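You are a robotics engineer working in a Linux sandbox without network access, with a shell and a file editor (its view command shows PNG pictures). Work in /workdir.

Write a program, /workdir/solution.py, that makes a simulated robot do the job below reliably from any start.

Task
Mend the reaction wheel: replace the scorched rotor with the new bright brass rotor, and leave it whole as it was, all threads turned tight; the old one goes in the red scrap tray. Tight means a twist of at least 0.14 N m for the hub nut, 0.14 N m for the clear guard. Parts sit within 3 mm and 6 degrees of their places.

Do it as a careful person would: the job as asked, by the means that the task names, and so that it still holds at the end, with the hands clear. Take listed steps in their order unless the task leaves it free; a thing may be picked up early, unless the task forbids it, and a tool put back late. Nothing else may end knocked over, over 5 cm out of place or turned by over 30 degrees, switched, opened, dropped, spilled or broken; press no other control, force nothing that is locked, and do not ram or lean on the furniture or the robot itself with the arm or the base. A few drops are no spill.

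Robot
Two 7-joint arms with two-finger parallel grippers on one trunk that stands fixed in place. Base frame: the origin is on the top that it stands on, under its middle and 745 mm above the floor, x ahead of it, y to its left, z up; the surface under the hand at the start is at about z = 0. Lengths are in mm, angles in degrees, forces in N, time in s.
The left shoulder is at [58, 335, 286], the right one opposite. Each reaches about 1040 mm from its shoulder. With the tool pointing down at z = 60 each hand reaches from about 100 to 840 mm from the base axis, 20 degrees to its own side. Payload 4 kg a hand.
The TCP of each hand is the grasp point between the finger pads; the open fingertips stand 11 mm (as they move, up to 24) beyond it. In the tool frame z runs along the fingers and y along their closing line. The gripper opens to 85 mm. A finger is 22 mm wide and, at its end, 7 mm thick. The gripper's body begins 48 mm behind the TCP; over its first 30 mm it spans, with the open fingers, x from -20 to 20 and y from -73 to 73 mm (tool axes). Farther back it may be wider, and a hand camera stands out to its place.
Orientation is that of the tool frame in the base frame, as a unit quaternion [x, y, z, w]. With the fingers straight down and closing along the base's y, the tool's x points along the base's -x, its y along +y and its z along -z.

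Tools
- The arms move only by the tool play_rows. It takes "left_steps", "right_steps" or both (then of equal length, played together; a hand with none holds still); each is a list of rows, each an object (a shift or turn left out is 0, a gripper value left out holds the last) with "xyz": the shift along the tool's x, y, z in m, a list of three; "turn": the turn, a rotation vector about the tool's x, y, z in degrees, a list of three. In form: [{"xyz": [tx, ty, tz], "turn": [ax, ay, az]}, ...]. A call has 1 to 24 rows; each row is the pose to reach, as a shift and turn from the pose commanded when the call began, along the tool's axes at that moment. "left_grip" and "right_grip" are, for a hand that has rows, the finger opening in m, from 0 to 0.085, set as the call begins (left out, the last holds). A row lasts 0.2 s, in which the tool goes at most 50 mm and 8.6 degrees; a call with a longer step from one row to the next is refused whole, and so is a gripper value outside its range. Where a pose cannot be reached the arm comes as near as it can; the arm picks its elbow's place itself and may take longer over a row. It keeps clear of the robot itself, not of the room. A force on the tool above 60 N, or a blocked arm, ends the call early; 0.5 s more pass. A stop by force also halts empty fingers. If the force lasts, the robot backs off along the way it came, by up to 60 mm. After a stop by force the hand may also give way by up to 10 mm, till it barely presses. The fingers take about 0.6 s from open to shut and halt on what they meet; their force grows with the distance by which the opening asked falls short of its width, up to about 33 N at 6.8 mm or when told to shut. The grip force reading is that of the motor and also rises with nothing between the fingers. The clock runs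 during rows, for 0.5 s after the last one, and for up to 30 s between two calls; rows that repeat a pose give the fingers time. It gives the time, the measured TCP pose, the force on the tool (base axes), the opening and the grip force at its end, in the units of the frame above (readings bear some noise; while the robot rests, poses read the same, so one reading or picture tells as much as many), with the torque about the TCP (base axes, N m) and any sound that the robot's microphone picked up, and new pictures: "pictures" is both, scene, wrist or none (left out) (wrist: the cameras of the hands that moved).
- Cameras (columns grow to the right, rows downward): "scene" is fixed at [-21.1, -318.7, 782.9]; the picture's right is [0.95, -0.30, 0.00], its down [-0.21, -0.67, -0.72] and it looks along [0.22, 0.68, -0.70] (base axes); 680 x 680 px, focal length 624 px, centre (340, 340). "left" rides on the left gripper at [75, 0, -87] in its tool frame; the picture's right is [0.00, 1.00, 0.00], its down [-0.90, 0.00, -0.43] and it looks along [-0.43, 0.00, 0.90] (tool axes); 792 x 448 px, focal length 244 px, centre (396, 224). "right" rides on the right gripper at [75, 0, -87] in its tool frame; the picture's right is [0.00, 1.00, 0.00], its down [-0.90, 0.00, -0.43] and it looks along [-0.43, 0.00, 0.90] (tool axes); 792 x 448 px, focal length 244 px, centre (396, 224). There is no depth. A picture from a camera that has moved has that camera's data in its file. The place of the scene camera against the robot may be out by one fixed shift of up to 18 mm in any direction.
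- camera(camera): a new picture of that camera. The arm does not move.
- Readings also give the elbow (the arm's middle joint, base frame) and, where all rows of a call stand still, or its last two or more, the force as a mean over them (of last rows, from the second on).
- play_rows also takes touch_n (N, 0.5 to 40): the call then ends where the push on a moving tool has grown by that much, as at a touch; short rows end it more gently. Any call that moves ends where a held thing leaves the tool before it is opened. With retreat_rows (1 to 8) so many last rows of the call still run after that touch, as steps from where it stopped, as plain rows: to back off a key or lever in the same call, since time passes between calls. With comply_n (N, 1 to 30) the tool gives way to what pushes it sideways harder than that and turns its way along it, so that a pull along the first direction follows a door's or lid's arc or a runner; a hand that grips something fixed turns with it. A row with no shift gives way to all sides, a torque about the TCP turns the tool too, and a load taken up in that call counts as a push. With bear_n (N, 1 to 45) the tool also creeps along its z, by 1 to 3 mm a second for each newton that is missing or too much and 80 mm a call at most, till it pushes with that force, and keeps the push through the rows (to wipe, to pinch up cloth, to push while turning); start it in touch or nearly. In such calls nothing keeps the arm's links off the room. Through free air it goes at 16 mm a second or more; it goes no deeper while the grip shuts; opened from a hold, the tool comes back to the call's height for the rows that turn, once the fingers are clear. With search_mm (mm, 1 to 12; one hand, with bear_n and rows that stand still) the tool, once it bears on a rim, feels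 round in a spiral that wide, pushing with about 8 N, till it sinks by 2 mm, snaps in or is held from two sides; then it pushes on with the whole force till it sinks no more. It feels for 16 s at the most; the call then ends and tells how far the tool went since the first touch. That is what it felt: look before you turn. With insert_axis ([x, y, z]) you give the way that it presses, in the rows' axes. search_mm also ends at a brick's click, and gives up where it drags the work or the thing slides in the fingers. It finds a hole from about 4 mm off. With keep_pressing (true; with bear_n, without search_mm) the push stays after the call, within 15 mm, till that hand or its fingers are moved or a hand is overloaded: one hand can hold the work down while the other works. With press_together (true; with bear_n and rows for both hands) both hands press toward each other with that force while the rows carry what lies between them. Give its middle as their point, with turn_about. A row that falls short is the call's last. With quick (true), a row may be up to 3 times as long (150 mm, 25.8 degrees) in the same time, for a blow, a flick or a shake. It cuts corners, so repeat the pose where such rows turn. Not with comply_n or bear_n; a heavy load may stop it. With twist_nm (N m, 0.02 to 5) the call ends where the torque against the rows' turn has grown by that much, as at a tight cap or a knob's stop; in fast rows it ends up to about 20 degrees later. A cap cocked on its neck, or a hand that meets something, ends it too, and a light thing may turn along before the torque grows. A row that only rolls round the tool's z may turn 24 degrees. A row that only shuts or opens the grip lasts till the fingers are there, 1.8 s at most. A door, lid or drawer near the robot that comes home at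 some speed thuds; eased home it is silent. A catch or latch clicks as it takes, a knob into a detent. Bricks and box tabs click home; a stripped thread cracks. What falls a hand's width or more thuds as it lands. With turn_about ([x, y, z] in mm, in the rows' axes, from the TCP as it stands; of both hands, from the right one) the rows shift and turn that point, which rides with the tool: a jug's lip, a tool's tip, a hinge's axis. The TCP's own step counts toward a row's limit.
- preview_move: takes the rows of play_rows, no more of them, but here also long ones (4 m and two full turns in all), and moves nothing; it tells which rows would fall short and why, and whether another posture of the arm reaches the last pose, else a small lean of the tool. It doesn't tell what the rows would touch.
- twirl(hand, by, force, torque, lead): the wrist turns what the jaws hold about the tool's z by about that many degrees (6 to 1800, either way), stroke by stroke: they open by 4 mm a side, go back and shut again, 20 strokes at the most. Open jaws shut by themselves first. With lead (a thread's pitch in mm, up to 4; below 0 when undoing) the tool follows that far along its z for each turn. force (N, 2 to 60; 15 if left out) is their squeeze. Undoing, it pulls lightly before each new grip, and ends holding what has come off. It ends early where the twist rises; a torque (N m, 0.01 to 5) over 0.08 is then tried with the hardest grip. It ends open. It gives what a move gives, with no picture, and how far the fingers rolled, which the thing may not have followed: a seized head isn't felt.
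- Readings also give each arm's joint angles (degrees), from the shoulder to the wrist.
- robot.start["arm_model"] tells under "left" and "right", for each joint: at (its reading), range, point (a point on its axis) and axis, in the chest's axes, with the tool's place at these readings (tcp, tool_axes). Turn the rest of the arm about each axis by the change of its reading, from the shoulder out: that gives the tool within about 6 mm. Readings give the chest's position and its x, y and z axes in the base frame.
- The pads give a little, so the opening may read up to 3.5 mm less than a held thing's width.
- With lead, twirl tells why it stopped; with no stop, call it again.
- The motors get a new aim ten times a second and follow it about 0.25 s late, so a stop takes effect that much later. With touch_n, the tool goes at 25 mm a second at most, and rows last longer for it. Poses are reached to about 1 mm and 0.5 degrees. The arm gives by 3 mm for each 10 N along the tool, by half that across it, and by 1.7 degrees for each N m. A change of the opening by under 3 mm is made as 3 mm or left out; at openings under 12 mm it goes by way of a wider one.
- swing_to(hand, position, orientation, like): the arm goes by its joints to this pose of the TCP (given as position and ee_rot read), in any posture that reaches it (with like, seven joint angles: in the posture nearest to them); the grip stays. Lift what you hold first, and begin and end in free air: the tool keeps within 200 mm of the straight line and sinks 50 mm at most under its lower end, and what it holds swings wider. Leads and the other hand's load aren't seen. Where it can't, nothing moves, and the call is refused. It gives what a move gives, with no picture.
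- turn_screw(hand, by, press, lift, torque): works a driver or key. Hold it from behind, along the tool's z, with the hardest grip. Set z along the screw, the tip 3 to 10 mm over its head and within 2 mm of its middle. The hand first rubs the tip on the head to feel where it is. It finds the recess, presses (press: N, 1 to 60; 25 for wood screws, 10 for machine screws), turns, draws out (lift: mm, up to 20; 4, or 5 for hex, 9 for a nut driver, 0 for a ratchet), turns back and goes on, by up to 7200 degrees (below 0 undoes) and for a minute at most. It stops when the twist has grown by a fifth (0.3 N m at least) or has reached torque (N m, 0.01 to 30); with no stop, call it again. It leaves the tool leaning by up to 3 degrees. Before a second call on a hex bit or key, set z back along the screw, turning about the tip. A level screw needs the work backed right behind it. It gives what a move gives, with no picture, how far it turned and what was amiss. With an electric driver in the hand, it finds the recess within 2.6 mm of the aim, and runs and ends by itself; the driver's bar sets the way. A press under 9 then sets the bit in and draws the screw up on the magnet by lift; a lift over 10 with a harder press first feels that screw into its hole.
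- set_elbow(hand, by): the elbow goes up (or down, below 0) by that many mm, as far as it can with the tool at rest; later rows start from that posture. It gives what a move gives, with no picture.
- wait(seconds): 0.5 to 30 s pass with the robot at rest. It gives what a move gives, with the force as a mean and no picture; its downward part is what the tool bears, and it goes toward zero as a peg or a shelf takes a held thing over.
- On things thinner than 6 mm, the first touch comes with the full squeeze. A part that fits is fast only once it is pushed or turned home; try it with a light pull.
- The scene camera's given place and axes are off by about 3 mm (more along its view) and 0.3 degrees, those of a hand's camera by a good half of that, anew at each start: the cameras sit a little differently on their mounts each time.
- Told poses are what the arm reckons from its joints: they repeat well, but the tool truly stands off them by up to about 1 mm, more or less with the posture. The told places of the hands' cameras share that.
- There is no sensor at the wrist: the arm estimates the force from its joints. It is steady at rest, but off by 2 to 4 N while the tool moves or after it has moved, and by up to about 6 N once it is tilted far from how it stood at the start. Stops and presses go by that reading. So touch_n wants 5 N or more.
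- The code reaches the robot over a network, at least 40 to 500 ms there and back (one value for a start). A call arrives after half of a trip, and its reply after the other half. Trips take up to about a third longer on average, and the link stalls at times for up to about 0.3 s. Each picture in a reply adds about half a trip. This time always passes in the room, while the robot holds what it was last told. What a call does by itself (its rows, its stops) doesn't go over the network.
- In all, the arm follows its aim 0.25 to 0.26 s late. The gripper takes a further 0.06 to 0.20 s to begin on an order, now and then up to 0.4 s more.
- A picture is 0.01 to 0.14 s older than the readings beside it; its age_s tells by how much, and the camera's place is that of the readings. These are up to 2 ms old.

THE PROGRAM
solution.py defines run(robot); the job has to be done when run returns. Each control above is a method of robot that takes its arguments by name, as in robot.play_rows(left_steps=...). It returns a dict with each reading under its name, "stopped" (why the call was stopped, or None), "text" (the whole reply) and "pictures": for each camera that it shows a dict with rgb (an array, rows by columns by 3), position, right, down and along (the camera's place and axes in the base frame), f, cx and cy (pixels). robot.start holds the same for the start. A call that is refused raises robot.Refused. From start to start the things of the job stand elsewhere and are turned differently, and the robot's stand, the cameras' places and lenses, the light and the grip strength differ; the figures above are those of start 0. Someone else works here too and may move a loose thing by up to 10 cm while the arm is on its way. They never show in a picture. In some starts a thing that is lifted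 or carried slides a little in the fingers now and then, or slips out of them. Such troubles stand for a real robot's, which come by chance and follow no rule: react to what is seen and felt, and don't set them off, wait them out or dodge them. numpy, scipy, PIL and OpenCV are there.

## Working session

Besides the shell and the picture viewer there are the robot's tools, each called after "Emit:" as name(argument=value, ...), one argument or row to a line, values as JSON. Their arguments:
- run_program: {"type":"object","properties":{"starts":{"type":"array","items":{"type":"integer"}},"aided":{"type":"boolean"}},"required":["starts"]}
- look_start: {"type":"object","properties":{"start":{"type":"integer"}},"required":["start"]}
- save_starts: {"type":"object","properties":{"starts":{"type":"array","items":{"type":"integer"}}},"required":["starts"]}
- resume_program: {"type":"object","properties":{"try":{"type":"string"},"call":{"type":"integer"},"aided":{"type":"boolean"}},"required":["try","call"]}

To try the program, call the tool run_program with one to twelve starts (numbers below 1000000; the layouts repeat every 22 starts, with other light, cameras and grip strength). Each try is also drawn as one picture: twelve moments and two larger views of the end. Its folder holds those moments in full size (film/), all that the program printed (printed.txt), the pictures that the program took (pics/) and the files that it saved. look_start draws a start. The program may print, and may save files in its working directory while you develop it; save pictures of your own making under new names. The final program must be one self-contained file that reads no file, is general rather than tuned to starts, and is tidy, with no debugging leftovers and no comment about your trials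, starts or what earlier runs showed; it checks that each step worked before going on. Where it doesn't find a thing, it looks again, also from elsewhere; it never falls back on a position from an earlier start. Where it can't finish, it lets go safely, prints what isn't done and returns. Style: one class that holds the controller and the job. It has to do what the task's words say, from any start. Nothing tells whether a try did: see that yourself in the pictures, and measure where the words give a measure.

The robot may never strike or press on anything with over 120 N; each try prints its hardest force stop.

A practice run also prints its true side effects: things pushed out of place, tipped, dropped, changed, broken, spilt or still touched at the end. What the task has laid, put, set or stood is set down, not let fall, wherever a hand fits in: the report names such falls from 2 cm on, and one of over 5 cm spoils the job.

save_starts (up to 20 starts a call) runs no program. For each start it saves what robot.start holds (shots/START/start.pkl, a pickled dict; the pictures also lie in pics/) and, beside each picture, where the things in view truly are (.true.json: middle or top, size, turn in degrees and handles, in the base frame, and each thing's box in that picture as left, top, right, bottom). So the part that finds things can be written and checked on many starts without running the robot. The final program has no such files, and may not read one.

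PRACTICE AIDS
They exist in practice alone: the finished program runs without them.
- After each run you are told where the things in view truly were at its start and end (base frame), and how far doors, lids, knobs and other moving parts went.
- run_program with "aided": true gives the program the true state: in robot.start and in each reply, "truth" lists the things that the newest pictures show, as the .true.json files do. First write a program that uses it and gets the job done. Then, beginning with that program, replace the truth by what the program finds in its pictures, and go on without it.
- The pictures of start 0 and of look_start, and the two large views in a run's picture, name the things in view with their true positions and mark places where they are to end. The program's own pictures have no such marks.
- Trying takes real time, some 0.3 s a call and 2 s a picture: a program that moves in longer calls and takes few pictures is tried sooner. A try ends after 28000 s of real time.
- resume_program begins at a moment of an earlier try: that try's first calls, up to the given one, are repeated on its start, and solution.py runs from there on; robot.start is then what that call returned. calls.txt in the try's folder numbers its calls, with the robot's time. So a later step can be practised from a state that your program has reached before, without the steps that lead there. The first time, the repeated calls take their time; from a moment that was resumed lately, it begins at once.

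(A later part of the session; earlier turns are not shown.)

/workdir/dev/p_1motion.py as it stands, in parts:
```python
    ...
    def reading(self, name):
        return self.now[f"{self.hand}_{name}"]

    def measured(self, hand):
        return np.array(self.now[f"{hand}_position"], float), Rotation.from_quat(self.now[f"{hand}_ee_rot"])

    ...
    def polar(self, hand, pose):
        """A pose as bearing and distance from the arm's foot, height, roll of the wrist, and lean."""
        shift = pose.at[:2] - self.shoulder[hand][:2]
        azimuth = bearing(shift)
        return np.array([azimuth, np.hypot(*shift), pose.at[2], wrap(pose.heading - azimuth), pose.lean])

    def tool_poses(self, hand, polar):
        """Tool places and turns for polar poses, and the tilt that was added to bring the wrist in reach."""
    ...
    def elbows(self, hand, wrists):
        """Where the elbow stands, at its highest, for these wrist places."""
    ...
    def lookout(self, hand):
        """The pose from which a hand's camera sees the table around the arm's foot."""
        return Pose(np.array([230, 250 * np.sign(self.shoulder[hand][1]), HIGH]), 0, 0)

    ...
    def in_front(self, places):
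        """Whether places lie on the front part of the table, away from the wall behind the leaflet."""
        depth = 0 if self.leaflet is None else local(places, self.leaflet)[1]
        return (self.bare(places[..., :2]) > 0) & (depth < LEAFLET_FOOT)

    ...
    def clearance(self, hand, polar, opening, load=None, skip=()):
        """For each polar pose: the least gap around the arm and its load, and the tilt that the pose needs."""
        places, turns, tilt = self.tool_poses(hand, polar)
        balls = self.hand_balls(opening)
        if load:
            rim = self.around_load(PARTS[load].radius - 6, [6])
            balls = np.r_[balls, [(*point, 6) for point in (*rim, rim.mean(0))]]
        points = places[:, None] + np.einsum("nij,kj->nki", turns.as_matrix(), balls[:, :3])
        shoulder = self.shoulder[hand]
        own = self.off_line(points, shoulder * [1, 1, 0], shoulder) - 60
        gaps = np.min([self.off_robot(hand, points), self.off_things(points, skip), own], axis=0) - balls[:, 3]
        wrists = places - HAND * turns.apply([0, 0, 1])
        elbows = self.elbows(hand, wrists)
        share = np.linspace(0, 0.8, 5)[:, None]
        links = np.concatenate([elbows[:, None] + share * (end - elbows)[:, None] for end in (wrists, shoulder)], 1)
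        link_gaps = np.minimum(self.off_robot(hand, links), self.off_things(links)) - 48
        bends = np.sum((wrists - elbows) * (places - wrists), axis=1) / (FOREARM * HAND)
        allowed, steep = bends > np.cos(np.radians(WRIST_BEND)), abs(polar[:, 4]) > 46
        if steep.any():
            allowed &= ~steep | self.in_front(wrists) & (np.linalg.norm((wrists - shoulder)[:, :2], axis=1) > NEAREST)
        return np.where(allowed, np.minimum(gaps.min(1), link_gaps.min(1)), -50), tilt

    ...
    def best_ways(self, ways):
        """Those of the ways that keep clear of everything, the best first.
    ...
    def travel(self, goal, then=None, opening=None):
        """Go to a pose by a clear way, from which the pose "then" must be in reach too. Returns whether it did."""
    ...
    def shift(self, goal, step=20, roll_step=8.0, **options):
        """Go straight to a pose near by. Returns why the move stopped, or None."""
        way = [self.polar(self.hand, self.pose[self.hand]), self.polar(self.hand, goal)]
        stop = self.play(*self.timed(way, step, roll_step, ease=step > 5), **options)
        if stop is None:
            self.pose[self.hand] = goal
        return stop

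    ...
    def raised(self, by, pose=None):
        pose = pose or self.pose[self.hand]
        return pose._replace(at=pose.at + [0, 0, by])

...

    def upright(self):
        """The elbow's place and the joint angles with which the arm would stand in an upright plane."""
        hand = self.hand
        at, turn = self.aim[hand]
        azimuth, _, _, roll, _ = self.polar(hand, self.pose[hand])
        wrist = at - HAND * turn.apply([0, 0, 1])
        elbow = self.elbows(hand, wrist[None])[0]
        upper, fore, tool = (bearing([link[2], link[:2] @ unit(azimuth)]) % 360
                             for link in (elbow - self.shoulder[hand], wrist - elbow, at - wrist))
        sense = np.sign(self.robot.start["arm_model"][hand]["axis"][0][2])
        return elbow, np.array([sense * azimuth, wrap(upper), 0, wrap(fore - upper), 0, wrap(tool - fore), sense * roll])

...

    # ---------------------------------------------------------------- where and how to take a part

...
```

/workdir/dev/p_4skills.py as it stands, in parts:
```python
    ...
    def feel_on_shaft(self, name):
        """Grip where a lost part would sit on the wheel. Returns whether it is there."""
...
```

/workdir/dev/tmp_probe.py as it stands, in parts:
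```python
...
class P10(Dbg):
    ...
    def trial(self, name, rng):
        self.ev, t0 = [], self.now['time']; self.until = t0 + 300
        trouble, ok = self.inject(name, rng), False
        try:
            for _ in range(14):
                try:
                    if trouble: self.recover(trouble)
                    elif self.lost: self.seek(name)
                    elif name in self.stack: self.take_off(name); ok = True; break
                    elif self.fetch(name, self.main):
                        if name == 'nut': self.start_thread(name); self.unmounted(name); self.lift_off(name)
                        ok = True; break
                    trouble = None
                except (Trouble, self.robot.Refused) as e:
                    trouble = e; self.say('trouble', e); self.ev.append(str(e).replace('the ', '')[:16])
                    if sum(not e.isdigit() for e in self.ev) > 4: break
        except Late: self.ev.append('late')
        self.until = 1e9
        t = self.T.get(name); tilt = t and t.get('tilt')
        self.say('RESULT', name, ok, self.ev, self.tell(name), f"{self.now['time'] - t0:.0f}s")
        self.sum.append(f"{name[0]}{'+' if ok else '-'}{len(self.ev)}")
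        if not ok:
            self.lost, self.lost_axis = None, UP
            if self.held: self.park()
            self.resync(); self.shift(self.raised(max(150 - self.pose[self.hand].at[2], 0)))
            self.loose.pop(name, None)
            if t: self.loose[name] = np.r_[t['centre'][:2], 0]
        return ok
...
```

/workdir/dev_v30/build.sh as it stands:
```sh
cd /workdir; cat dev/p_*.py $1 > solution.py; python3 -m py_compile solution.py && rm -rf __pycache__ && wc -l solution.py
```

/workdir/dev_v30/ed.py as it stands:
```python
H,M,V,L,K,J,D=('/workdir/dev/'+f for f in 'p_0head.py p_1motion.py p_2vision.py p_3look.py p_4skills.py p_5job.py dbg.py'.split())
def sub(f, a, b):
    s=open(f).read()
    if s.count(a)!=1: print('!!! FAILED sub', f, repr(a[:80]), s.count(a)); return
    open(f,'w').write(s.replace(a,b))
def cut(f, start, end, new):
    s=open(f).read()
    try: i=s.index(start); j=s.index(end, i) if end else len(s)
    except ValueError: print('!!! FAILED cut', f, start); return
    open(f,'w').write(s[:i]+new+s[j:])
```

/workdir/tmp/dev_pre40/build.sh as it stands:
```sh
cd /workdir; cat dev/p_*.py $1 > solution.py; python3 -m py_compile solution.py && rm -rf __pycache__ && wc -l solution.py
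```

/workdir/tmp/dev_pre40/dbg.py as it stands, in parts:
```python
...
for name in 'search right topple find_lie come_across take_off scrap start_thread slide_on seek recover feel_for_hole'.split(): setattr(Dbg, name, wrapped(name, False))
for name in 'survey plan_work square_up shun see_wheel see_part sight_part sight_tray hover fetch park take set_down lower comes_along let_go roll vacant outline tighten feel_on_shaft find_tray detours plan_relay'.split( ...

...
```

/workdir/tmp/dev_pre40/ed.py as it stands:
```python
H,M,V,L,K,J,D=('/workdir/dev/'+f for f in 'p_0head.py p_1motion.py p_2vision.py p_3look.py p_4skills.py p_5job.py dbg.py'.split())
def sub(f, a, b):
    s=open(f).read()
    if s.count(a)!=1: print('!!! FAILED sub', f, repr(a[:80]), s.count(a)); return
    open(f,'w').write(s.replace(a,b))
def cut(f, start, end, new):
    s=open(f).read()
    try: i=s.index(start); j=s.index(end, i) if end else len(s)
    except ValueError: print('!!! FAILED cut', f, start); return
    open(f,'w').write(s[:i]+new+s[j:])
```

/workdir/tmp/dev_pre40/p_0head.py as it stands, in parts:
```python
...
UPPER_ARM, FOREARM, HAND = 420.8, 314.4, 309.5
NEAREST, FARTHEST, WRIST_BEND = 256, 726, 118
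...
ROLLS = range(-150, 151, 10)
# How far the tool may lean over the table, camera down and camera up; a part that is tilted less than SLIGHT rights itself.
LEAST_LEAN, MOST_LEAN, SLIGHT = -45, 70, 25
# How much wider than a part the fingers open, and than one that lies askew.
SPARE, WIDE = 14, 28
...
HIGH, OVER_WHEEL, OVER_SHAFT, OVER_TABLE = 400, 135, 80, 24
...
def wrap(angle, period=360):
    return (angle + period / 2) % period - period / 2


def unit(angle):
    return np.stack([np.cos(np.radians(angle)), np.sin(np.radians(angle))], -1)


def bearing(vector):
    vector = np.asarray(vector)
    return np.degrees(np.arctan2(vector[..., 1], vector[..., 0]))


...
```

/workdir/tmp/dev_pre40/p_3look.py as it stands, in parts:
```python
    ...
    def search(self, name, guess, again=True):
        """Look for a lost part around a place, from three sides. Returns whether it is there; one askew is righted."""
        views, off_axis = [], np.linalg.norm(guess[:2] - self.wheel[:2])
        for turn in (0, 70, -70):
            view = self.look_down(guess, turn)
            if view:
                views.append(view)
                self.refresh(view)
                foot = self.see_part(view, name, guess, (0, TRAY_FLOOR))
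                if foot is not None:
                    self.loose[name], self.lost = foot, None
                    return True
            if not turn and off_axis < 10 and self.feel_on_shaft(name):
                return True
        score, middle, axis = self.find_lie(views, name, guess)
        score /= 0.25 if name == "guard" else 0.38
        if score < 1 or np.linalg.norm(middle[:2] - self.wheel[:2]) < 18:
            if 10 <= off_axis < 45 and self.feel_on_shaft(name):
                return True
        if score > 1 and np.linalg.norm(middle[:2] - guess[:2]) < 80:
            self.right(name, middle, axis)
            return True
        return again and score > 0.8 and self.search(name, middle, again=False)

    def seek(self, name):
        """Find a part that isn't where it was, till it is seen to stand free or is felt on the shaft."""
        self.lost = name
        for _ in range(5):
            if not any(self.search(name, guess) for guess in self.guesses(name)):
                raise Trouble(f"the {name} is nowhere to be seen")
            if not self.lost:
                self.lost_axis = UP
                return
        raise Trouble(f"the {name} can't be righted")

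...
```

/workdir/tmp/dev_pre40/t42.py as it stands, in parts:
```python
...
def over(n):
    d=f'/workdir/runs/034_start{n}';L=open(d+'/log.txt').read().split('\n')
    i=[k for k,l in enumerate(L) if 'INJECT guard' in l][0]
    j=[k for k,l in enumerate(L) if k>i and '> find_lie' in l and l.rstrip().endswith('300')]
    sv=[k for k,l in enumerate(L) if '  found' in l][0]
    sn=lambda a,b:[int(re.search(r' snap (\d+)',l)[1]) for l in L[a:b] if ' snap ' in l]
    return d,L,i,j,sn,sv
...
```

```bash
cd /workdir; awk '/RIGHT nut/{f=1} f' runs/036_start168/log.txt | grep -v 'outline\|see_part\|find_tray\|detours' | sed -n 12,42p | cut -c1-260
```

```text
[1192r t=569.6]    play 1  l p=[328.5 232.6  29.4] h=86 F=[ 1.  -1.4  0.7] Tz=0.07 w=37.0 el=[218  91 595]  
[1195r t=570.8]    play 2 {'opening': 0} l p=[328.6 232.4  29.6] h=86 F=[ 0.7 -2.1  1.2] Tz=0.08 w=22.4 el=[218  91 595]  
[1199r t=572.6]    play 6  l p=[329.  232.5  54.1] h=86 F=[-0.6 -0.8 -0.7] Tz=0.0 w=22.4 el=[205 110 614]  
[1199r t=572.6] > park
[1199r t=572.6] > hover [220.9  91.5   0. ] ([233.1 103.4  20. ],-136,70.0) (24, 50, 90)
[1204r t=572.6] not reachable [-40.9 284.3  44.  -95.1  70. ] [  57   38   19  123   18   39 -143] left hand would fall short: row 10 (row 10: joint 4 at its end (1 is at the shoulder); short by 9.0 mm and 319.0 degrees; another posture of the arm reaches the 
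[1242r t=591.2]    play 42  l p=[274.4 143.3  44. ] h=-137 F=[ 0.9 -1.7 -0.9] Tz=-0.23 w=22.4 el=[437 417 452]  
[1242r t=591.2] < hover True
[1244r t=591.2] snap 35 wheel [343.0, 312.0, 34.0] y-105.0 | brass rotor [40.0, 132.0, 8.0] y-12.0 | disc [342.0, 312.0, 52.0] y-105.0 | nut [262.0, 131.0, 34.0] y12.0 | guard [429.0, 444.0, 43.0] y0.0 | scorched rotor [342.0, 312.0, 38.0] y-105.0
[1244r t=591.2] > vacant . [220.9  91.5   0. ] 20
[1244r t=591.2] < vacant .
[1244r t=591.2] > set_down [220.9  91.5   0. ] -135.99 70.0
[1250r t=593.8]    play 3  l p=[233.1 103.4  44.4] h=-135 F=[ 1.2 -1.9 -1.8] Tz=-0.33 w=22.4 el=[441 401 449]  
[1252r t=594.7]    play 1  l p=[233.4 103.7  39.6] h=-135 F=[ 2.2 -2.1 -0.4] Tz=-0.39 w=22.4 el=[443 400 444]  
[1252r t=594.7] > lower ([233.1 103.4  14. ],-136,70.0)
[1257r t=597.3]    play 11 {'touch_n': 6} l p=[233.1 103.5  21.9] h=-136 F=[ 1.  -0.3  0.1] Tz=-0.11 w=22.4 el=[450 402 428] stopped in row 10 (left hand): the force on the tool changed by as much as was asked; the commanded pose now l 
[1257r t=597.3] < lower 7.9
[1259r t=598.5]    play 2 {'opening': 37} l p=[233.1 103.5  21.8] h=-136 F=[ 0.8 -0.4 -0.8] Tz=-0.11 w=37.3 el=[450 402 428]  
[1261r t=600.4]    play 6  l p=[233.5 103.5  52.8] h=-136 F=[ 0.1 -2.  -3.8] Tz=-0.17 w=37.3 el=[437 401 459]  
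[1261r t=600.4] < set_down True
[1261r t=600.4] < search True
[1261r t=600.4] > search nut [220.9  91.7   0. ]
[1261r t=600.4] > hover [220.9  91.7] ([220.9  91.7   0. ],-56,0) (150, 220)
[1272r t=607.0]    play 20 {'opening': 85} l p=[183.7 148.7 149.6] h=-69 F=[ 0.3 -1.5 -0.8] Tz=0.05 w=85.1 el=[ 62 336 707] out of reach 
[1276r t=607.0] < hover False
[1276r t=607.0] ## trouble the left hand has no clear way to its rest
[1276r t=607.0] > recover .
[1282r t=612.5]    play 1  l p=[183.5 148.5 149.9] h=-68 F=[ 0.8 -1.  -1.3] Tz=0.06 w=85.1 el=[ 41 339 706] out of reach 
[1282r t=612.5] > seek nut
[1282r t=612.5] > search nut [220.9  91.7   0. ]
[1282r t=612.5] > hover [220.9  91.7] ([220.9  91.7   0. ],-56,0) (150, 220)
```

```bash
cd /workdir/dev; cat > e42.py <<'EOF'
from ed import *
cut(M, '    def upright(self):', '    # ---------------------------------------------------------------- where and how', '''    def upright(self, at, turn):
        """The elbow's place and the joint angles with which the arm would stand in an upright plane at a tool pose."""
        shoulder = self.shoulder[self.hand]
        azimuth, wrist = bearing(at - shoulder), at - HAND * turn.apply([0, 0, 1])
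        roll = wrap(bearing(turn.apply([0, 1, 0])) + 90 - azimuth)
        elbow = self.elbows(self.hand, wrist[None])[0]
        upper, fore, tool = (bearing([link[2], link[:2] @ unit(azimuth)]) % 360
                             for link in (elbow - shoulder, wrist - elbow, at - wrist))
        sense = np.sign(self.robot.start["arm_model"][self.hand]["axis"][0][2])
        return elbow, np.array([sense * azimuth, wrap(upper), 0, wrap(fore - upper), 0, wrap(tool - fore), sense * roll])

    def square_up(self, pose):
        """Swing the arm by its joints into its upright plane at a pose; the hand has to be high in free air."""
        places, turns, _ = self.tool_poses(self.hand, self.polar(self.hand, pose))
        try:
            self.now = self.robot.swing_to(hand=self.hand, position=places[0].tolist(), orientation=turns[0].as_quat().tolist(),
                                           like=self.upright(places[0], turns[0])[1].tolist())
        except self.robot.Refused:
            return
        self.aim[self.hand], self.pose[self.hand] = self.measured(self.hand), pose

    def unwind(self):
        """Bring the arm back to its usual posture after a steep lean, which may turn the wrist over."""
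        pose = self.pose[self.hand]
        if abs(pose.lean) > 35 or abs(self.reading("joint angles")[4]) > 90:
            self.travel(self.raised(HIGH - pose.at[2]))
            if self.reading("position")[2] > HIGH - 70:
                self.square_up(self.lookout(self.hand))

    def lift_elbow(self):
        """Bring the elbow back to its highest, from which it drifts as the hand swings, rolls and leans."""
        drop = self.upright(*self.aim[self.hand])[0][2] - self.reading("elbow")[2]
        if drop > (5 if abs(self.reading("joint angles")[2]) > 35 else 25):
            self.now = self.robot.set_elbow(hand=self.hand, by=min(float(drop), 400))

    def mind_elbow(self):
        """Put the arm back in its upright plane. If the upper arm has gone over backward, the hand is taken up for it."""
        pose, joints = self.pose[self.hand], self.reading("joint angles")
        high = self.raised(HIGH - pose.at[2])
        elbow, angles = self.upright(*self.aim[self.hand])
        if pose.at[2] > HIGH - 5:
            if abs(joints[2]) > 25 and abs(pose.lean) < 35:
                self.square_up(pose)
        elif joints[1] * angles[1] > 0:
            self.lift_elbow()
        elif (np.linalg.norm(elbow - self.reading("elbow")) > 150 and not self.held
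              and self.best_ways([[self.polar(self.hand, pose), self.polar(self.hand, high)]])):
            if self.shift(high, 45) is None:
                self.square_up(high)
            self.shift(pose, 45)

''')
sub(L, '''        for _ in range(5):
            if not any(self.search(name, guess)''', '''        for _ in range(5):
            self.unwind()
            if not any(self.search(name, guess)''')
sub(L, "if 10 <= off_axis < 45 and self.feel_on_shaft(name):", "if 10 <= off_axis < 90 and self.feel_on_shaft(name):")
sub(D, "'survey plan_work square_up", "'survey plan_work unwind square_up")
EOF
python e42.py; python - <<'EOF'
import numpy as np
from scipy.spatial.transform import Rotation
# check: roll recovered from the tool's y axis equals the polar roll
for h in (0,40,-130):
  for lean in (0,30,70):
    t=Rotation.from_euler("ZXY",[h,180,lean],degrees=True); v=t.apply([0,1,0]); print(h,lean,round((np.degrees(np.arctan2(v[1],v[0]))+90+180)%360-180,1),end=' | ')
EOF
grep -n 'upright()' p_*.py dbg.py; awk 'length>130{print FILENAME": "FNR": "length}' p_*.py
```

```text
0 0 0.0 | 0 30 0.0 | 0 70 0.0 | 40 0 40.0 | 40 30 40.0 | 40 70 40.0 | -130 0 -130.0 | -130 30 -130.0 | -130 70 -130.0 | 
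```

```bash
cd /workdir/dev; sed -i "s/self.until = t0 + 300/self.until = t0 + 420/; s/^PLAN = .*/PLAN = (('guard', 1, 260), ('nut', 2, 600), ('disc', 2, 800))/" probe10.py; cat dbg.py probe10.py > tmp_probe.py; cd ..; sh dev/build.sh dev/tmp_probe.py; python -c "import ast;ast.parse(open('solution.py').read())"
```

```text
1840 solution.py
```

Emit:
run_program(
  starts=[155,157,160,161,168,169,172,174],
  aided=true,
)

```text
start 155: the program ran to its end; ended at 1097 s after 645 calls; force stops 0; side effects: none; picture: runs/037_start155/film.png
truly, at the start (base frame, mm): wheel motor base middle [249.0, 186.0, 34.0], turned -112.0 degrees; bright brass rotor middle [29.0, 200.0, 8.0], turned 84.0 degrees; encoder disc middle [249.0, 186.0, 52.0], turned -112.0 degrees; hub nut middle [249.0, 186.0, 65.0], turned -112.0 degrees; clear guard middle [249.0, 186.0, 55.0], turned -112.0 degrees; scorched rotor middle [249.0, 186.0, 38.0], turned -112.0 degrees; scrap top [371.0, 427.0, 4.0], turned -118.0 degrees; leaflet middle [383.0, -12.0, 133.0], turned -126.0 degrees; red scrap tray middle [371.0, 427.0, 15.0], turned -118.0 degrees
truly, at the end (base frame, mm): wheel motor base middle [249.0, 186.0, 34.0], turned -112.0 degrees; bright brass rotor middle [29.0, 200.0, 8.0], turned 84.0 degrees; encoder disc middle [-129.0, 130.0, 6.0], turned 122.0 degrees; hub nut middle [388.0, 336.0, 11.0], turned -136.0 degrees; clear guard middle [463.0, 344.0, 44.0], turned -53.0 degrees; scorched rotor middle [248.0, 186.0, 38.0], turned -112.0 degrees; bronze filter middle [-35.0, -255.0, 22.0], turned -135.0 degrees; leaflet middle [383.0, -12.0, 133.0], turned -126.0 degrees
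g-3 n-10 d+1

start 157: the program ran to its end; ended at 812 s after 437 calls; force stops 0; side effects: none; picture: runs/037_start157/film.png
truly, at the start (base frame, mm): wheel motor base middle [247.0, 320.0, 34.0], turned -174.0 degrees; bright brass rotor middle [78.0, 194.0, 8.0], turned 75.0 degrees; encoder disc middle [247.0, 320.0, 52.0], turned -174.0 degrees; hub nut middle [247.0, 320.0, 65.0], turned -174.0 degrees; clear guard middle [247.0, 320.0, 55.0], turned -174.0 degrees; scorched rotor middle [247.0, 320.0, 38.0], turned -174.0 degrees; scrap top [340.0, 503.0, 4.0], turned -132.0 degrees; leaflet middle [365.0, 101.0, 133.0], turned -144.0 degrees; red scrap tray middle [340.0, 503.0, 15.0], turned -132.0 degrees
truly, at the end (base frame, mm): wheel motor base middle [250.0, 317.0, 34.0], turned -173.0 degrees; bright brass rotor middle [78.0, 194.0, 8.0], turned 75.0 degrees; encoder disc middle [-38.0, 164.0, 6.0], turned -102.0 degrees; hub nut middle [240.0, 168.0, 11.0], turned -92.0 degrees; clear guard middle [170.0, 179.0, 43.0], turned 141.0 degrees; scorched rotor middle [250.0, 317.0, 38.0], turned -172.0 degrees; scrap top [340.0, 503.0, 4.0], turned -132.0 degrees; leaflet middle [366.0, 100.0, 133.0], turned -143.0 degrees; bronze filter middle [-35.0, -255.0, 22.0], turned -135.0 degrees
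g+1 n-10 d+0 d+1

start 160: the program ran to its end; ended at 813 s after 468 calls; force stops 0; side effects: none; picture: runs/037_start160/film.png
truly, at the start (base frame, mm): wheel motor base middle [179.0, 223.0, 34.0], turned -168.0 degrees; bright brass rotor middle [8.0, 184.0, 8.0], turned 39.0 degrees; encoder disc middle [179.0, 223.0, 52.0], turned -168.0 degrees; clear guard middle [179.0, 223.0, 55.0], turned -168.0 degrees; scorched rotor middle [179.0, 223.0, 38.0], turned -168.0 degrees; scrap top [301.0, 400.0, 4.0], turned -159.0 degrees; leaflet middle [426.0, 6.0, 133.0], turned -121.0 degrees; red scrap tray middle [301.0, 400.0, 15.0], turned -159.0 degrees
truly, at the end (base frame, mm): 
g+2 n+1 n+0 d+1

start 161: the program ran to its end; ended at 943 s after 513 calls; force stops 3, the hardest at 60 N; side effects: none; picture: runs/037_start161/film.png
truly, at the start (base frame, mm): wheel motor base middle [282.0, 233.0, 34.0], turned 171.0 degrees; bright brass rotor middle [171.0, 362.0, 8.0], turned 55.0 degrees; encoder disc middle [282.0, 233.0, 52.0], turned 171.0 degrees; hub nut middle [282.0, 233.0, 65.0], turned 171.0 degrees; clear guard middle [282.0, 233.0, 55.0], turned 171.0 degrees; scorched rotor middle [282.0, 233.0, 38.0], turned 171.0 degrees; scrap top [365.0, 411.0, 4.0], turned -149.0 degrees; leaflet middle [462.0, 51.0, 133.0], turned -142.0 degrees; red scrap tray middle [365.0, 411.0, 15.0], turned -149.0 degrees
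truly, at the end (base frame, mm): wheel motor base middle [281.0, 234.0, 34.0], turned 171.0 degrees; bright brass rotor middle [171.0, 362.0, 8.0], turned 55.0 degrees; encoder disc middle [128.0, -52.0, 6.0], turned 174.0 degrees; hub nut middle [271.0, 124.0, 6.0], turned -119.0 degrees; clear guard middle [430.0, 283.0, 43.0], turned -88.0 degrees; scorched rotor middle [280.0, 234.0, 38.0], turned 171.0 degrees; scrap top [365.0, 412.0, 4.0], turned -149.0 degrees; bronze filter middle [-35.0, -255.0, 22.0], turned -135.0 degrees; leaflet middle [462.0, 51.0, 133.0], turned -142.0 degrees
g+0 n+6 d+4

start 168: the program ran to its end; ended at 877 s after 539 calls; force stops 3, the hardest at 68 N; side effects: none; picture: runs/037_start168/film.png
truly, at the start (base frame, mm): wheel motor base middle [344.0, 312.0, 34.0], turned -105.0 degrees; bright brass rotor middle [40.0, 132.0, 8.0], turned -12.0 degrees; encoder disc middle [344.0, 312.0, 52.0], turned -105.0 degrees; hub nut middle [344.0, 312.0, 65.0], turned -105.0 degrees; clear guard middle [344.0, 312.0, 55.0], turned -105.0 degrees; scorched rotor middle [344.0, 312.0, 38.0], turned -105.0 degrees; scrap top [306.0, 542.0, 4.0], turned -125.0 degrees; leaflet middle [474.0, 79.0, 133.0], turned -134.0 degrees; red scrap tray middle [306.0, 542.0, 15.0], turned -125.0 degrees
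truly, at the end (base frame, mm): wheel motor base middle [345.0, 312.0, 34.0], turned -104.0 degrees; bright brass rotor middle [40.0, 132.0, 8.0], turned -12.0 degrees; encoder disc middle [142.0, -67.0, 6.0], turned 120.0 degrees; hub nut middle [478.0, 331.0, 6.0], turned -115.0 degrees; clear guard middle [429.0, 444.0, 43.0], turned -5.0 degrees; scorched rotor middle [345.0, 312.0, 38.0], turned -104.0 degrees; scrap top [306.0, 542.0, 4.0], turned -125.0 degrees; bronze filter middle [-35.0, -255.0, 22.0], turned -135.0 degrees; leaflet middle [474.0, 79.0, 133.0], turned -134.0 degrees
g+0 n+0 n+8 d+1

start 169: the program ran to its end; ended at 864 s after 499 calls; force stops 0; side effects: none; picture: runs/037_start169/film.png
truly, at the start (base frame, mm): wheel motor base middle [330.0, 275.0, 34.0], turned -112.0 degrees; bright brass rotor middle [67.0, 192.0, 8.0], turned 27.0 degrees; encoder disc middle [330.0, 275.0, 52.0], turned -112.0 degrees; hub nut middle [330.0, 275.0, 65.0], turned -112.0 degrees; clear guard middle [330.0, 275.0, 55.0], turned -112.0 degrees; scorched rotor middle [330.0, 275.0, 38.0], turned -112.0 degrees; scrap top [218.0, 415.0, 4.0], turned -144.0 degrees; leaflet middle [501.0, 124.0, 133.0], turned -144.0 degrees; red scrap tray middle [218.0, 415.0, 15.0], turned -144.0 degrees
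truly, at the end (base frame, mm): wheel motor base middle [330.0, 274.0, 34.0], turned -112.0 degrees; bright brass rotor middle [67.0, 192.0, 8.0], turned 27.0 degrees; encoder disc middle [272.0, 164.0, 6.0], turned -114.0 degrees; clear guard middle [401.0, 435.0, 43.0], turned 102.0 degrees; scorched rotor middle [330.0, 274.0, 38.0], turned -112.0 degrees; scrap top [218.0, 415.0, 4.0], turned -144.0 degrees; leaflet middle [501.0, 124.0, 133.0], turned -144.0 degrees; red scrap tray middle [218.0, 415.0, 15.0], turned -144.0 degrees; window handle middle [484.0, -334.0, 532.0], turned to 0.0 degrees (shut 0.0, open 90.0)
truly, parts that move: window handle turns from 0 (shut) to 90 (open) degrees: 0 at the start, 0 to 0 on the way, 0 at the end
g+1 n+1 d+0

start 172: the program ran to its end; ended at 909 s after 450 calls; force stops 0; side effects: none; picture: runs/037_start172/film.png
truly, at the start (base frame, mm): wheel motor base middle [271.0, 233.0, 34.0], turned -111.0 degrees; bright brass rotor middle [59.0, 214.0, 8.0], turned 36.0 degrees; encoder disc middle [271.0, 233.0, 52.0], turned -111.0 degrees; hub nut middle [271.0, 233.0, 65.0], turned -111.0 degrees; clear guard middle [271.0, 233.0, 55.0], turned -111.0 degrees; scorched rotor middle [271.0, 233.0, 38.0], turned -111.0 degrees; scrap top [406.0, 423.0, 4.0], turned -174.0 degrees; leaflet middle [458.0, 48.0, 133.0], turned -153.0 degrees; red scrap tray middle [406.0, 423.0, 15.0], turned -174.0 degrees
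truly, at the end (base frame, mm): wheel motor base middle [271.0, 227.0, 34.0], turned -111.0 degrees; bright brass rotor middle [59.0, 214.0, 8.0], turned 36.0 degrees; encoder disc middle [147.0, 188.0, 6.0], turned -75.0 degrees; hub nut middle [228.0, 123.0, 6.0], turned 164.0 degrees; clear guard middle [131.0, 91.0, 43.0], turned -24.0 degrees; scorched rotor middle [271.0, 227.0, 38.0], turned -112.0 degrees; scrap top [406.0, 423.0, 4.0], turned -174.0 degrees; leaflet middle [458.0, 48.0, 133.0], turned -153.0 degrees; red scrap tray middle [406.0, 423.0, 15.0], turned -174.0 degrees
g+0 n+0 d+1

start 174: the program ran to its end; ended at 910 s after 466 calls; force stops 0; side effects: none; picture: runs/037_start174/film.png
truly, at the start (base frame, mm): wheel motor base middle [175.0, 239.0, 34.0], turned -46.0 degrees; bright brass rotor middle [2.0, 174.0, 8.0], turned -65.0 degrees; encoder disc middle [175.0, 239.0, 52.0], turned -46.0 degrees; hub nut middle [175.0, 239.0, 65.0], turned -46.0 degrees; clear guard middle [175.0, 239.0, 55.0], turned -46.0 degrees; scorched rotor middle [175.0, 239.0, 38.0], turned -46.0 degrees; scrap top [254.0, 404.0, 4.0], turned -164.0 degrees; leaflet middle [344.0, 119.0, 133.0], turned -142.0 degrees; red scrap tray middle [254.0, 404.0, 15.0], turned -164.0 degrees
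truly, at the end (base frame, mm): wheel motor base middle [176.0, 239.0, 34.0], turned -47.0 degrees; bright brass rotor middle [2.0, 174.0, 8.0], turned -65.0 degrees; encoder disc middle [-317.0, -44.0, 6.0], turned -89.0 degrees; hub nut middle [290.0, 292.0, 6.0], turned 136.0 degrees; clear guard middle [51.0, 99.0, 43.0], turned -91.0 degrees; scorched rotor middle [176.0, 239.0, 38.0], turned -47.0 degrees
g+1 n+1 d+2
```

```bash
cd /workdir; for s in 155 157 160 161 168 169 172 174; do grep -h '## RESULT\|## EXC' runs/037_start$s/log.txt | sed "s/^[^#]*## /$s /" | cut -c1-200; done; grep -c 'leant on' runs/037_start*/log.txt
```

```text
155 RESULT guard False ['102', "fingers didn't g", 'late'] true [463.0, 344.0, 44.0] tilt 92 r=265 421s
155 RESULT nut False ['89', 'no hand can get ', '90', 'no hand can get ', '90', 'no hand can get ', '90', 'no hand can get ', '64', 'no hand can get '] true [388.0, 336.0, 11.0] tilt 90 r=205 147s
155 RESULT disc True ['175'] true [-128.0, 130.0, 6.0] tilt 0 r=381 161s
157 RESULT guard True ['91'] true [159.0, 123.0, 43.0] tilt 0 r=213 189s
157 RESULT nut False ['90', 'no hand can get ', '90', 'no hand can get ', '90', 'no hand can get ', '90', 'no hand can get ', '90', 'no hand can get '] true [240.0, 168.0, 11.0] tilt 90 r=148 112s
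157 RESULT disc True [] true [-38.0, 164.0, 6.0] tilt 0 r=326 48s
157 RESULT disc True ['4'] true [-38.0, 163.0, 6.0] tilt 0 r=327 70s
160 RESULT guard True ['136', '95'] true [179.0, 73.0, 43.0] tilt 0 r=149 233s
160 RESULT nut True ["fingers didn't g"] true [177.0, 224.0, 87.0] tilt 1 r=0 48s
160 RESULT nut True [] true [176.0, 224.0, 86.0] tilt 180 r=1 29s
160 RESULT disc True ['179'] unseen 149s
161 RESULT guard True [] true [283.0, 233.0, 60.0] tilt 0 r=1 67s
161 RESULT nut True ['180', 'arm met somethin', '180', 'arm met somethin', '180', 'arm met somethin'] true [281.0, 235.0, 85.0] tilt 180 r=2 254s
161 RESULT disc True ['175', 'there is no clea', '177', 'disc left finger'] true [128.0, -52.0, 6.0] tilt 0 r=324 222s
168 RESULT guard True [] true [345.0, 312.0, 60.0] tilt 0 r=1 63s
168 RESULT nut True [] true [346.0, 311.0, 86.0] tilt 1 r=0 31s
168 RESULT nut True ['79', "fingers didn't g", '180', 'fingers came dow', '180', 'arm met somethin', '180', 'arm met somethin'] true [344.0, 310.0, 86.0] tilt 180 r=1 312s
168 RESULT disc True ['172'] true [199.0, 107.0, 6.0] tilt 0 r=251 94s
169 RESULT guard True ['92'] true [363.0, 385.0, 43.0] tilt 0 r=115 340s
169 RESULT nut True ['20'] true [331.0, 274.0, 86.0] tilt 0 r=1 76s
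169 RESULT disc True [] true [273.0, 163.0, 6.0] tilt 0 r=125 66s
172 RESULT guard True [] true [271.0, 232.0, 60.0] tilt 0 r=1 192s
172 RESULT nut True [] true [272.0, 230.0, 86.0] tilt 1 r=1 40s
172 RESULT disc True ['24'] true [147.0, 187.0, 6.0] tilt 0 r=130 243s
174 RESULT guard True ['93'] true [-69.0, 136.0, 43.0] tilt 0 r=267 109s
174 RESULT nut True ['86'] true [176.0, 240.0, 87.0] tilt 1 r=1 170s
174 RESULT disc True ['175', '174'] true [-317.0, -44.0, 6.0] tilt 0 r=570 227s
runs/037_start155/log.txt:0
runs/037_start157/log.txt:0
runs/037_start160/log.txt:0
runs/037_start161/log.txt:0
runs/037_start168/log.txt:0
runs/037_start169/log.txt:0
runs/037_start172/log.txt:0
runs/037_start174/log.txt:0
```

```bash
cd /workdir; for s in 161 168; do grep -B2 'trouble the arm met' runs/037_start$s/log.txt | grep play | cut -c1-260; done; echo; for f in runs/03[567]_start*/log.txt; do awk -v F=${f:5:12} '/## RESULT nut|## trouble the nut was|## RIGHT nut.*tilt 180 true/{if(v!=""){match($0,/tilt [0-9]+ r/); print F, v, substr($0,RSTART,RLENGTH-2); v=""}} /> start_thread nut/{f=1} f&&/> lower/{g=1;next} g&&/touch_n/{match($0,/p=\[[^]]*\]/);l=substr($0,RSTART,RLENGTH);next} g{ if ($0 ~ /< lower/) v=$NF" "l; else v="None "l; f=0;g=0}' $f; done | awk '{print}' | grep -v 'tilt [0-9]$'
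```

```text
[1013r t=531.5]    play 8 {'opening': 37} l p=[537.5 347.4  63.4] h=2 F=[-0.8  0.  -1.3] Tz=-0.07 w=37.6 el=[425 331 495] stopped in row 7 (left hand): the force on the tool passed its limit at 60 N (the readings are from after the  
[1112r t=588.2]    play 8 {'opening': 37} l p=[539.6 342.8  77.7] h=4 F=[-1.2  0.5 -1.3] Tz=0.06 w=36.4 el=[432 354 482] stopped in row 8 (left hand): the force on the tool passed its limit at 60 N (the readings are from after the  
[1225r t=644.2]    play 8 {'opening': 37} l p=[534.8 344.8  72.1] h=4 F=[-0.1 -0.6 -1.4] Tz=0.03 w=37.2 el=[429 357 484] stopped in row 8 (left hand): the force on the tool passed its limit at 60 N (the readings are from after the  
[1336r t=658.2]    play 14 {'opening': 37} l p=[522.1 363.1  78.9] h=33 F=[-1.8 -3.4 -2.9] Tz=-0.22 w=37.3 el=[402 409 516] stopped in row 7 (left hand): the force on the tool passed its limit at 60 N (the readings are from after the  
[1446r t=711.1]    play 14 {'opening': 37} l p=[522.8 364.3  76.6] h=32 F=[-2.3 -3.1 -0.3] Tz=-0.08 w=37.0 el=[406 391 518] stopped in row 7 (left hand): the force on the tool passed its limit at 60 N (the readings are from after the  

035_start154 None p=[187.8 368.9  85.1] tilt 179
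035_start154 None p=[188.4 369.1  85.9] tilt 179
035_start156 7.53 p=[  51.3 -180.5   92.4] tilt 180
035_start156 None p=[  51.1 -181.    84.3] tilt 180
035_start160 None p=[177.6 223.8  84.3] tilt 180
035_start165 None p=[259.3 220.9  85.5] tilt 180
036_start166 7.33 p=[268.  308.6  92.2] tilt 179
036_start169 None p=[330.3 274.   84.8] tilt 180
036_start170 7.43 p=[357.7 369.2  92.3] tilt 180
036_start171 None p=[242.6 152.4  84. ] tilt 180
036_start172 None p=[271.7 230.5  84.1] tilt 180
036_start173 None p=[197.  221.2  85.3] tilt 179
037_start160 7.93 p=[176.3 223.5  92.8] tilt 180
037_start161 None p=[282.3 233.6  84.4] tilt 180
037_start161 None p=[282.  233.2  84.9] tilt 180
037_start161 None p=[282.1 232.7  84.8] tilt 179
037_start161 7.73 p=[282.3 233.   92.6] tilt 180
037_start168 None p=[345.  311.4  84.6] tilt 180
037_start168 None p=[344.8 311.5  84.6] tilt 180
037_start168 None p=[344.4 312.   84.6] tilt 179
037_start168 7.73 p=[345.1 311.6  92.6] tilt 180
```

```bash
cd /workdir/dev; cat > e43.py <<'EOF'
from ed import *
sub(M, '''        allowed, steep = bends > np.cos(np.radians(WRIST_BEND)), abs(polar[:, 4]) > 46
        if steep.any():
            allowed &= ~steep | self.in_front(wrists) & (np.linalg.norm((wrists - shoulder)[:, :2], axis=1) > NEAREST)
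''', '''        allowed, leans = bends > np.cos(np.radians(WRIST_BEND)), abs(polar[:, 4])
        if leans.max() > STEEP:
            allowed &= (leans < STEEP) | self.in_front(wrists)
            allowed &= (leans < 46) | (np.linalg.norm((wrists - shoulder)[:, :2], axis=1) > NEAREST)
''')
sub(M, "if abs(pose.lean) > 35 or", "if abs(pose.lean) > STEEP or")
sub(M, "abs(pose.lean) < 35:", "abs(pose.lean) < STEEP:")
sub(H, '''# How far the tool may lean over the table, camera down and camera up; a part that is tilted less than SLIGHT rights itself.
LEAST_LEAN, MOST_LEAN, SLIGHT = -45, 70, 25
''', '''# How far the tool may lean, camera down and camera up, and the lean from which the wrist has to stay over the table.
LEAST_LEAN, MOST_LEAN, STEEP = -45, 70, 35
# A part that is set down with less tilt than this rights itself.
SLIGHT = 25
''')
EOF
python e43.py; cd ..; sh dev/build.sh; cd dev; time python t44.py 2>&1 | tail -12 | cut -c1-200
```

```text
1706 solution.py
    (3, 11, ['no hand can get at gua'])
    (9, 34, ['there is no clear way ', 'there is no clear way ', 'there is no clear way ', 'there is no clear way '])
    (19, 14, ['no hand can get at gua'])
guard92 42 / 44 [('-15>52', 29), ('30>-37', 5), ('0>67', 4), ('-30>37', 2)]
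    (2, 22, ['no hand can get at gua'])
    (13, 10, ['no hand can get at gua'])
nut90 19 / 22 [('-15>50', 12), ('30>70', 1), ('45>-20', 1), ('15>70', 1)]
    (2, 17, ['no hand can get at nut'])
    (7, 1, ['no hand can get at nut'])
    (13, 19, ['no hand can get at nut'])
scorc19 21 / 22 [('0>0', 16), ('-15>-15', 3), ('15>15', 1), ('-30>-30', 1)]
    (0, -17, ['no hand can get at sco'])
real	2m4.032s
user	4m3.187s
sys	0m0.733s
```

```bash
cd /workdir; mkdir -p dev_v38 && cp dev/p_*.py dev/dbg.py dev/build.sh dev_v38/ && cp solution.py dev_v38/solution_clean.py; grep -c 'Dbg\|truth\|pickle' solution.py
```

```text
0
```

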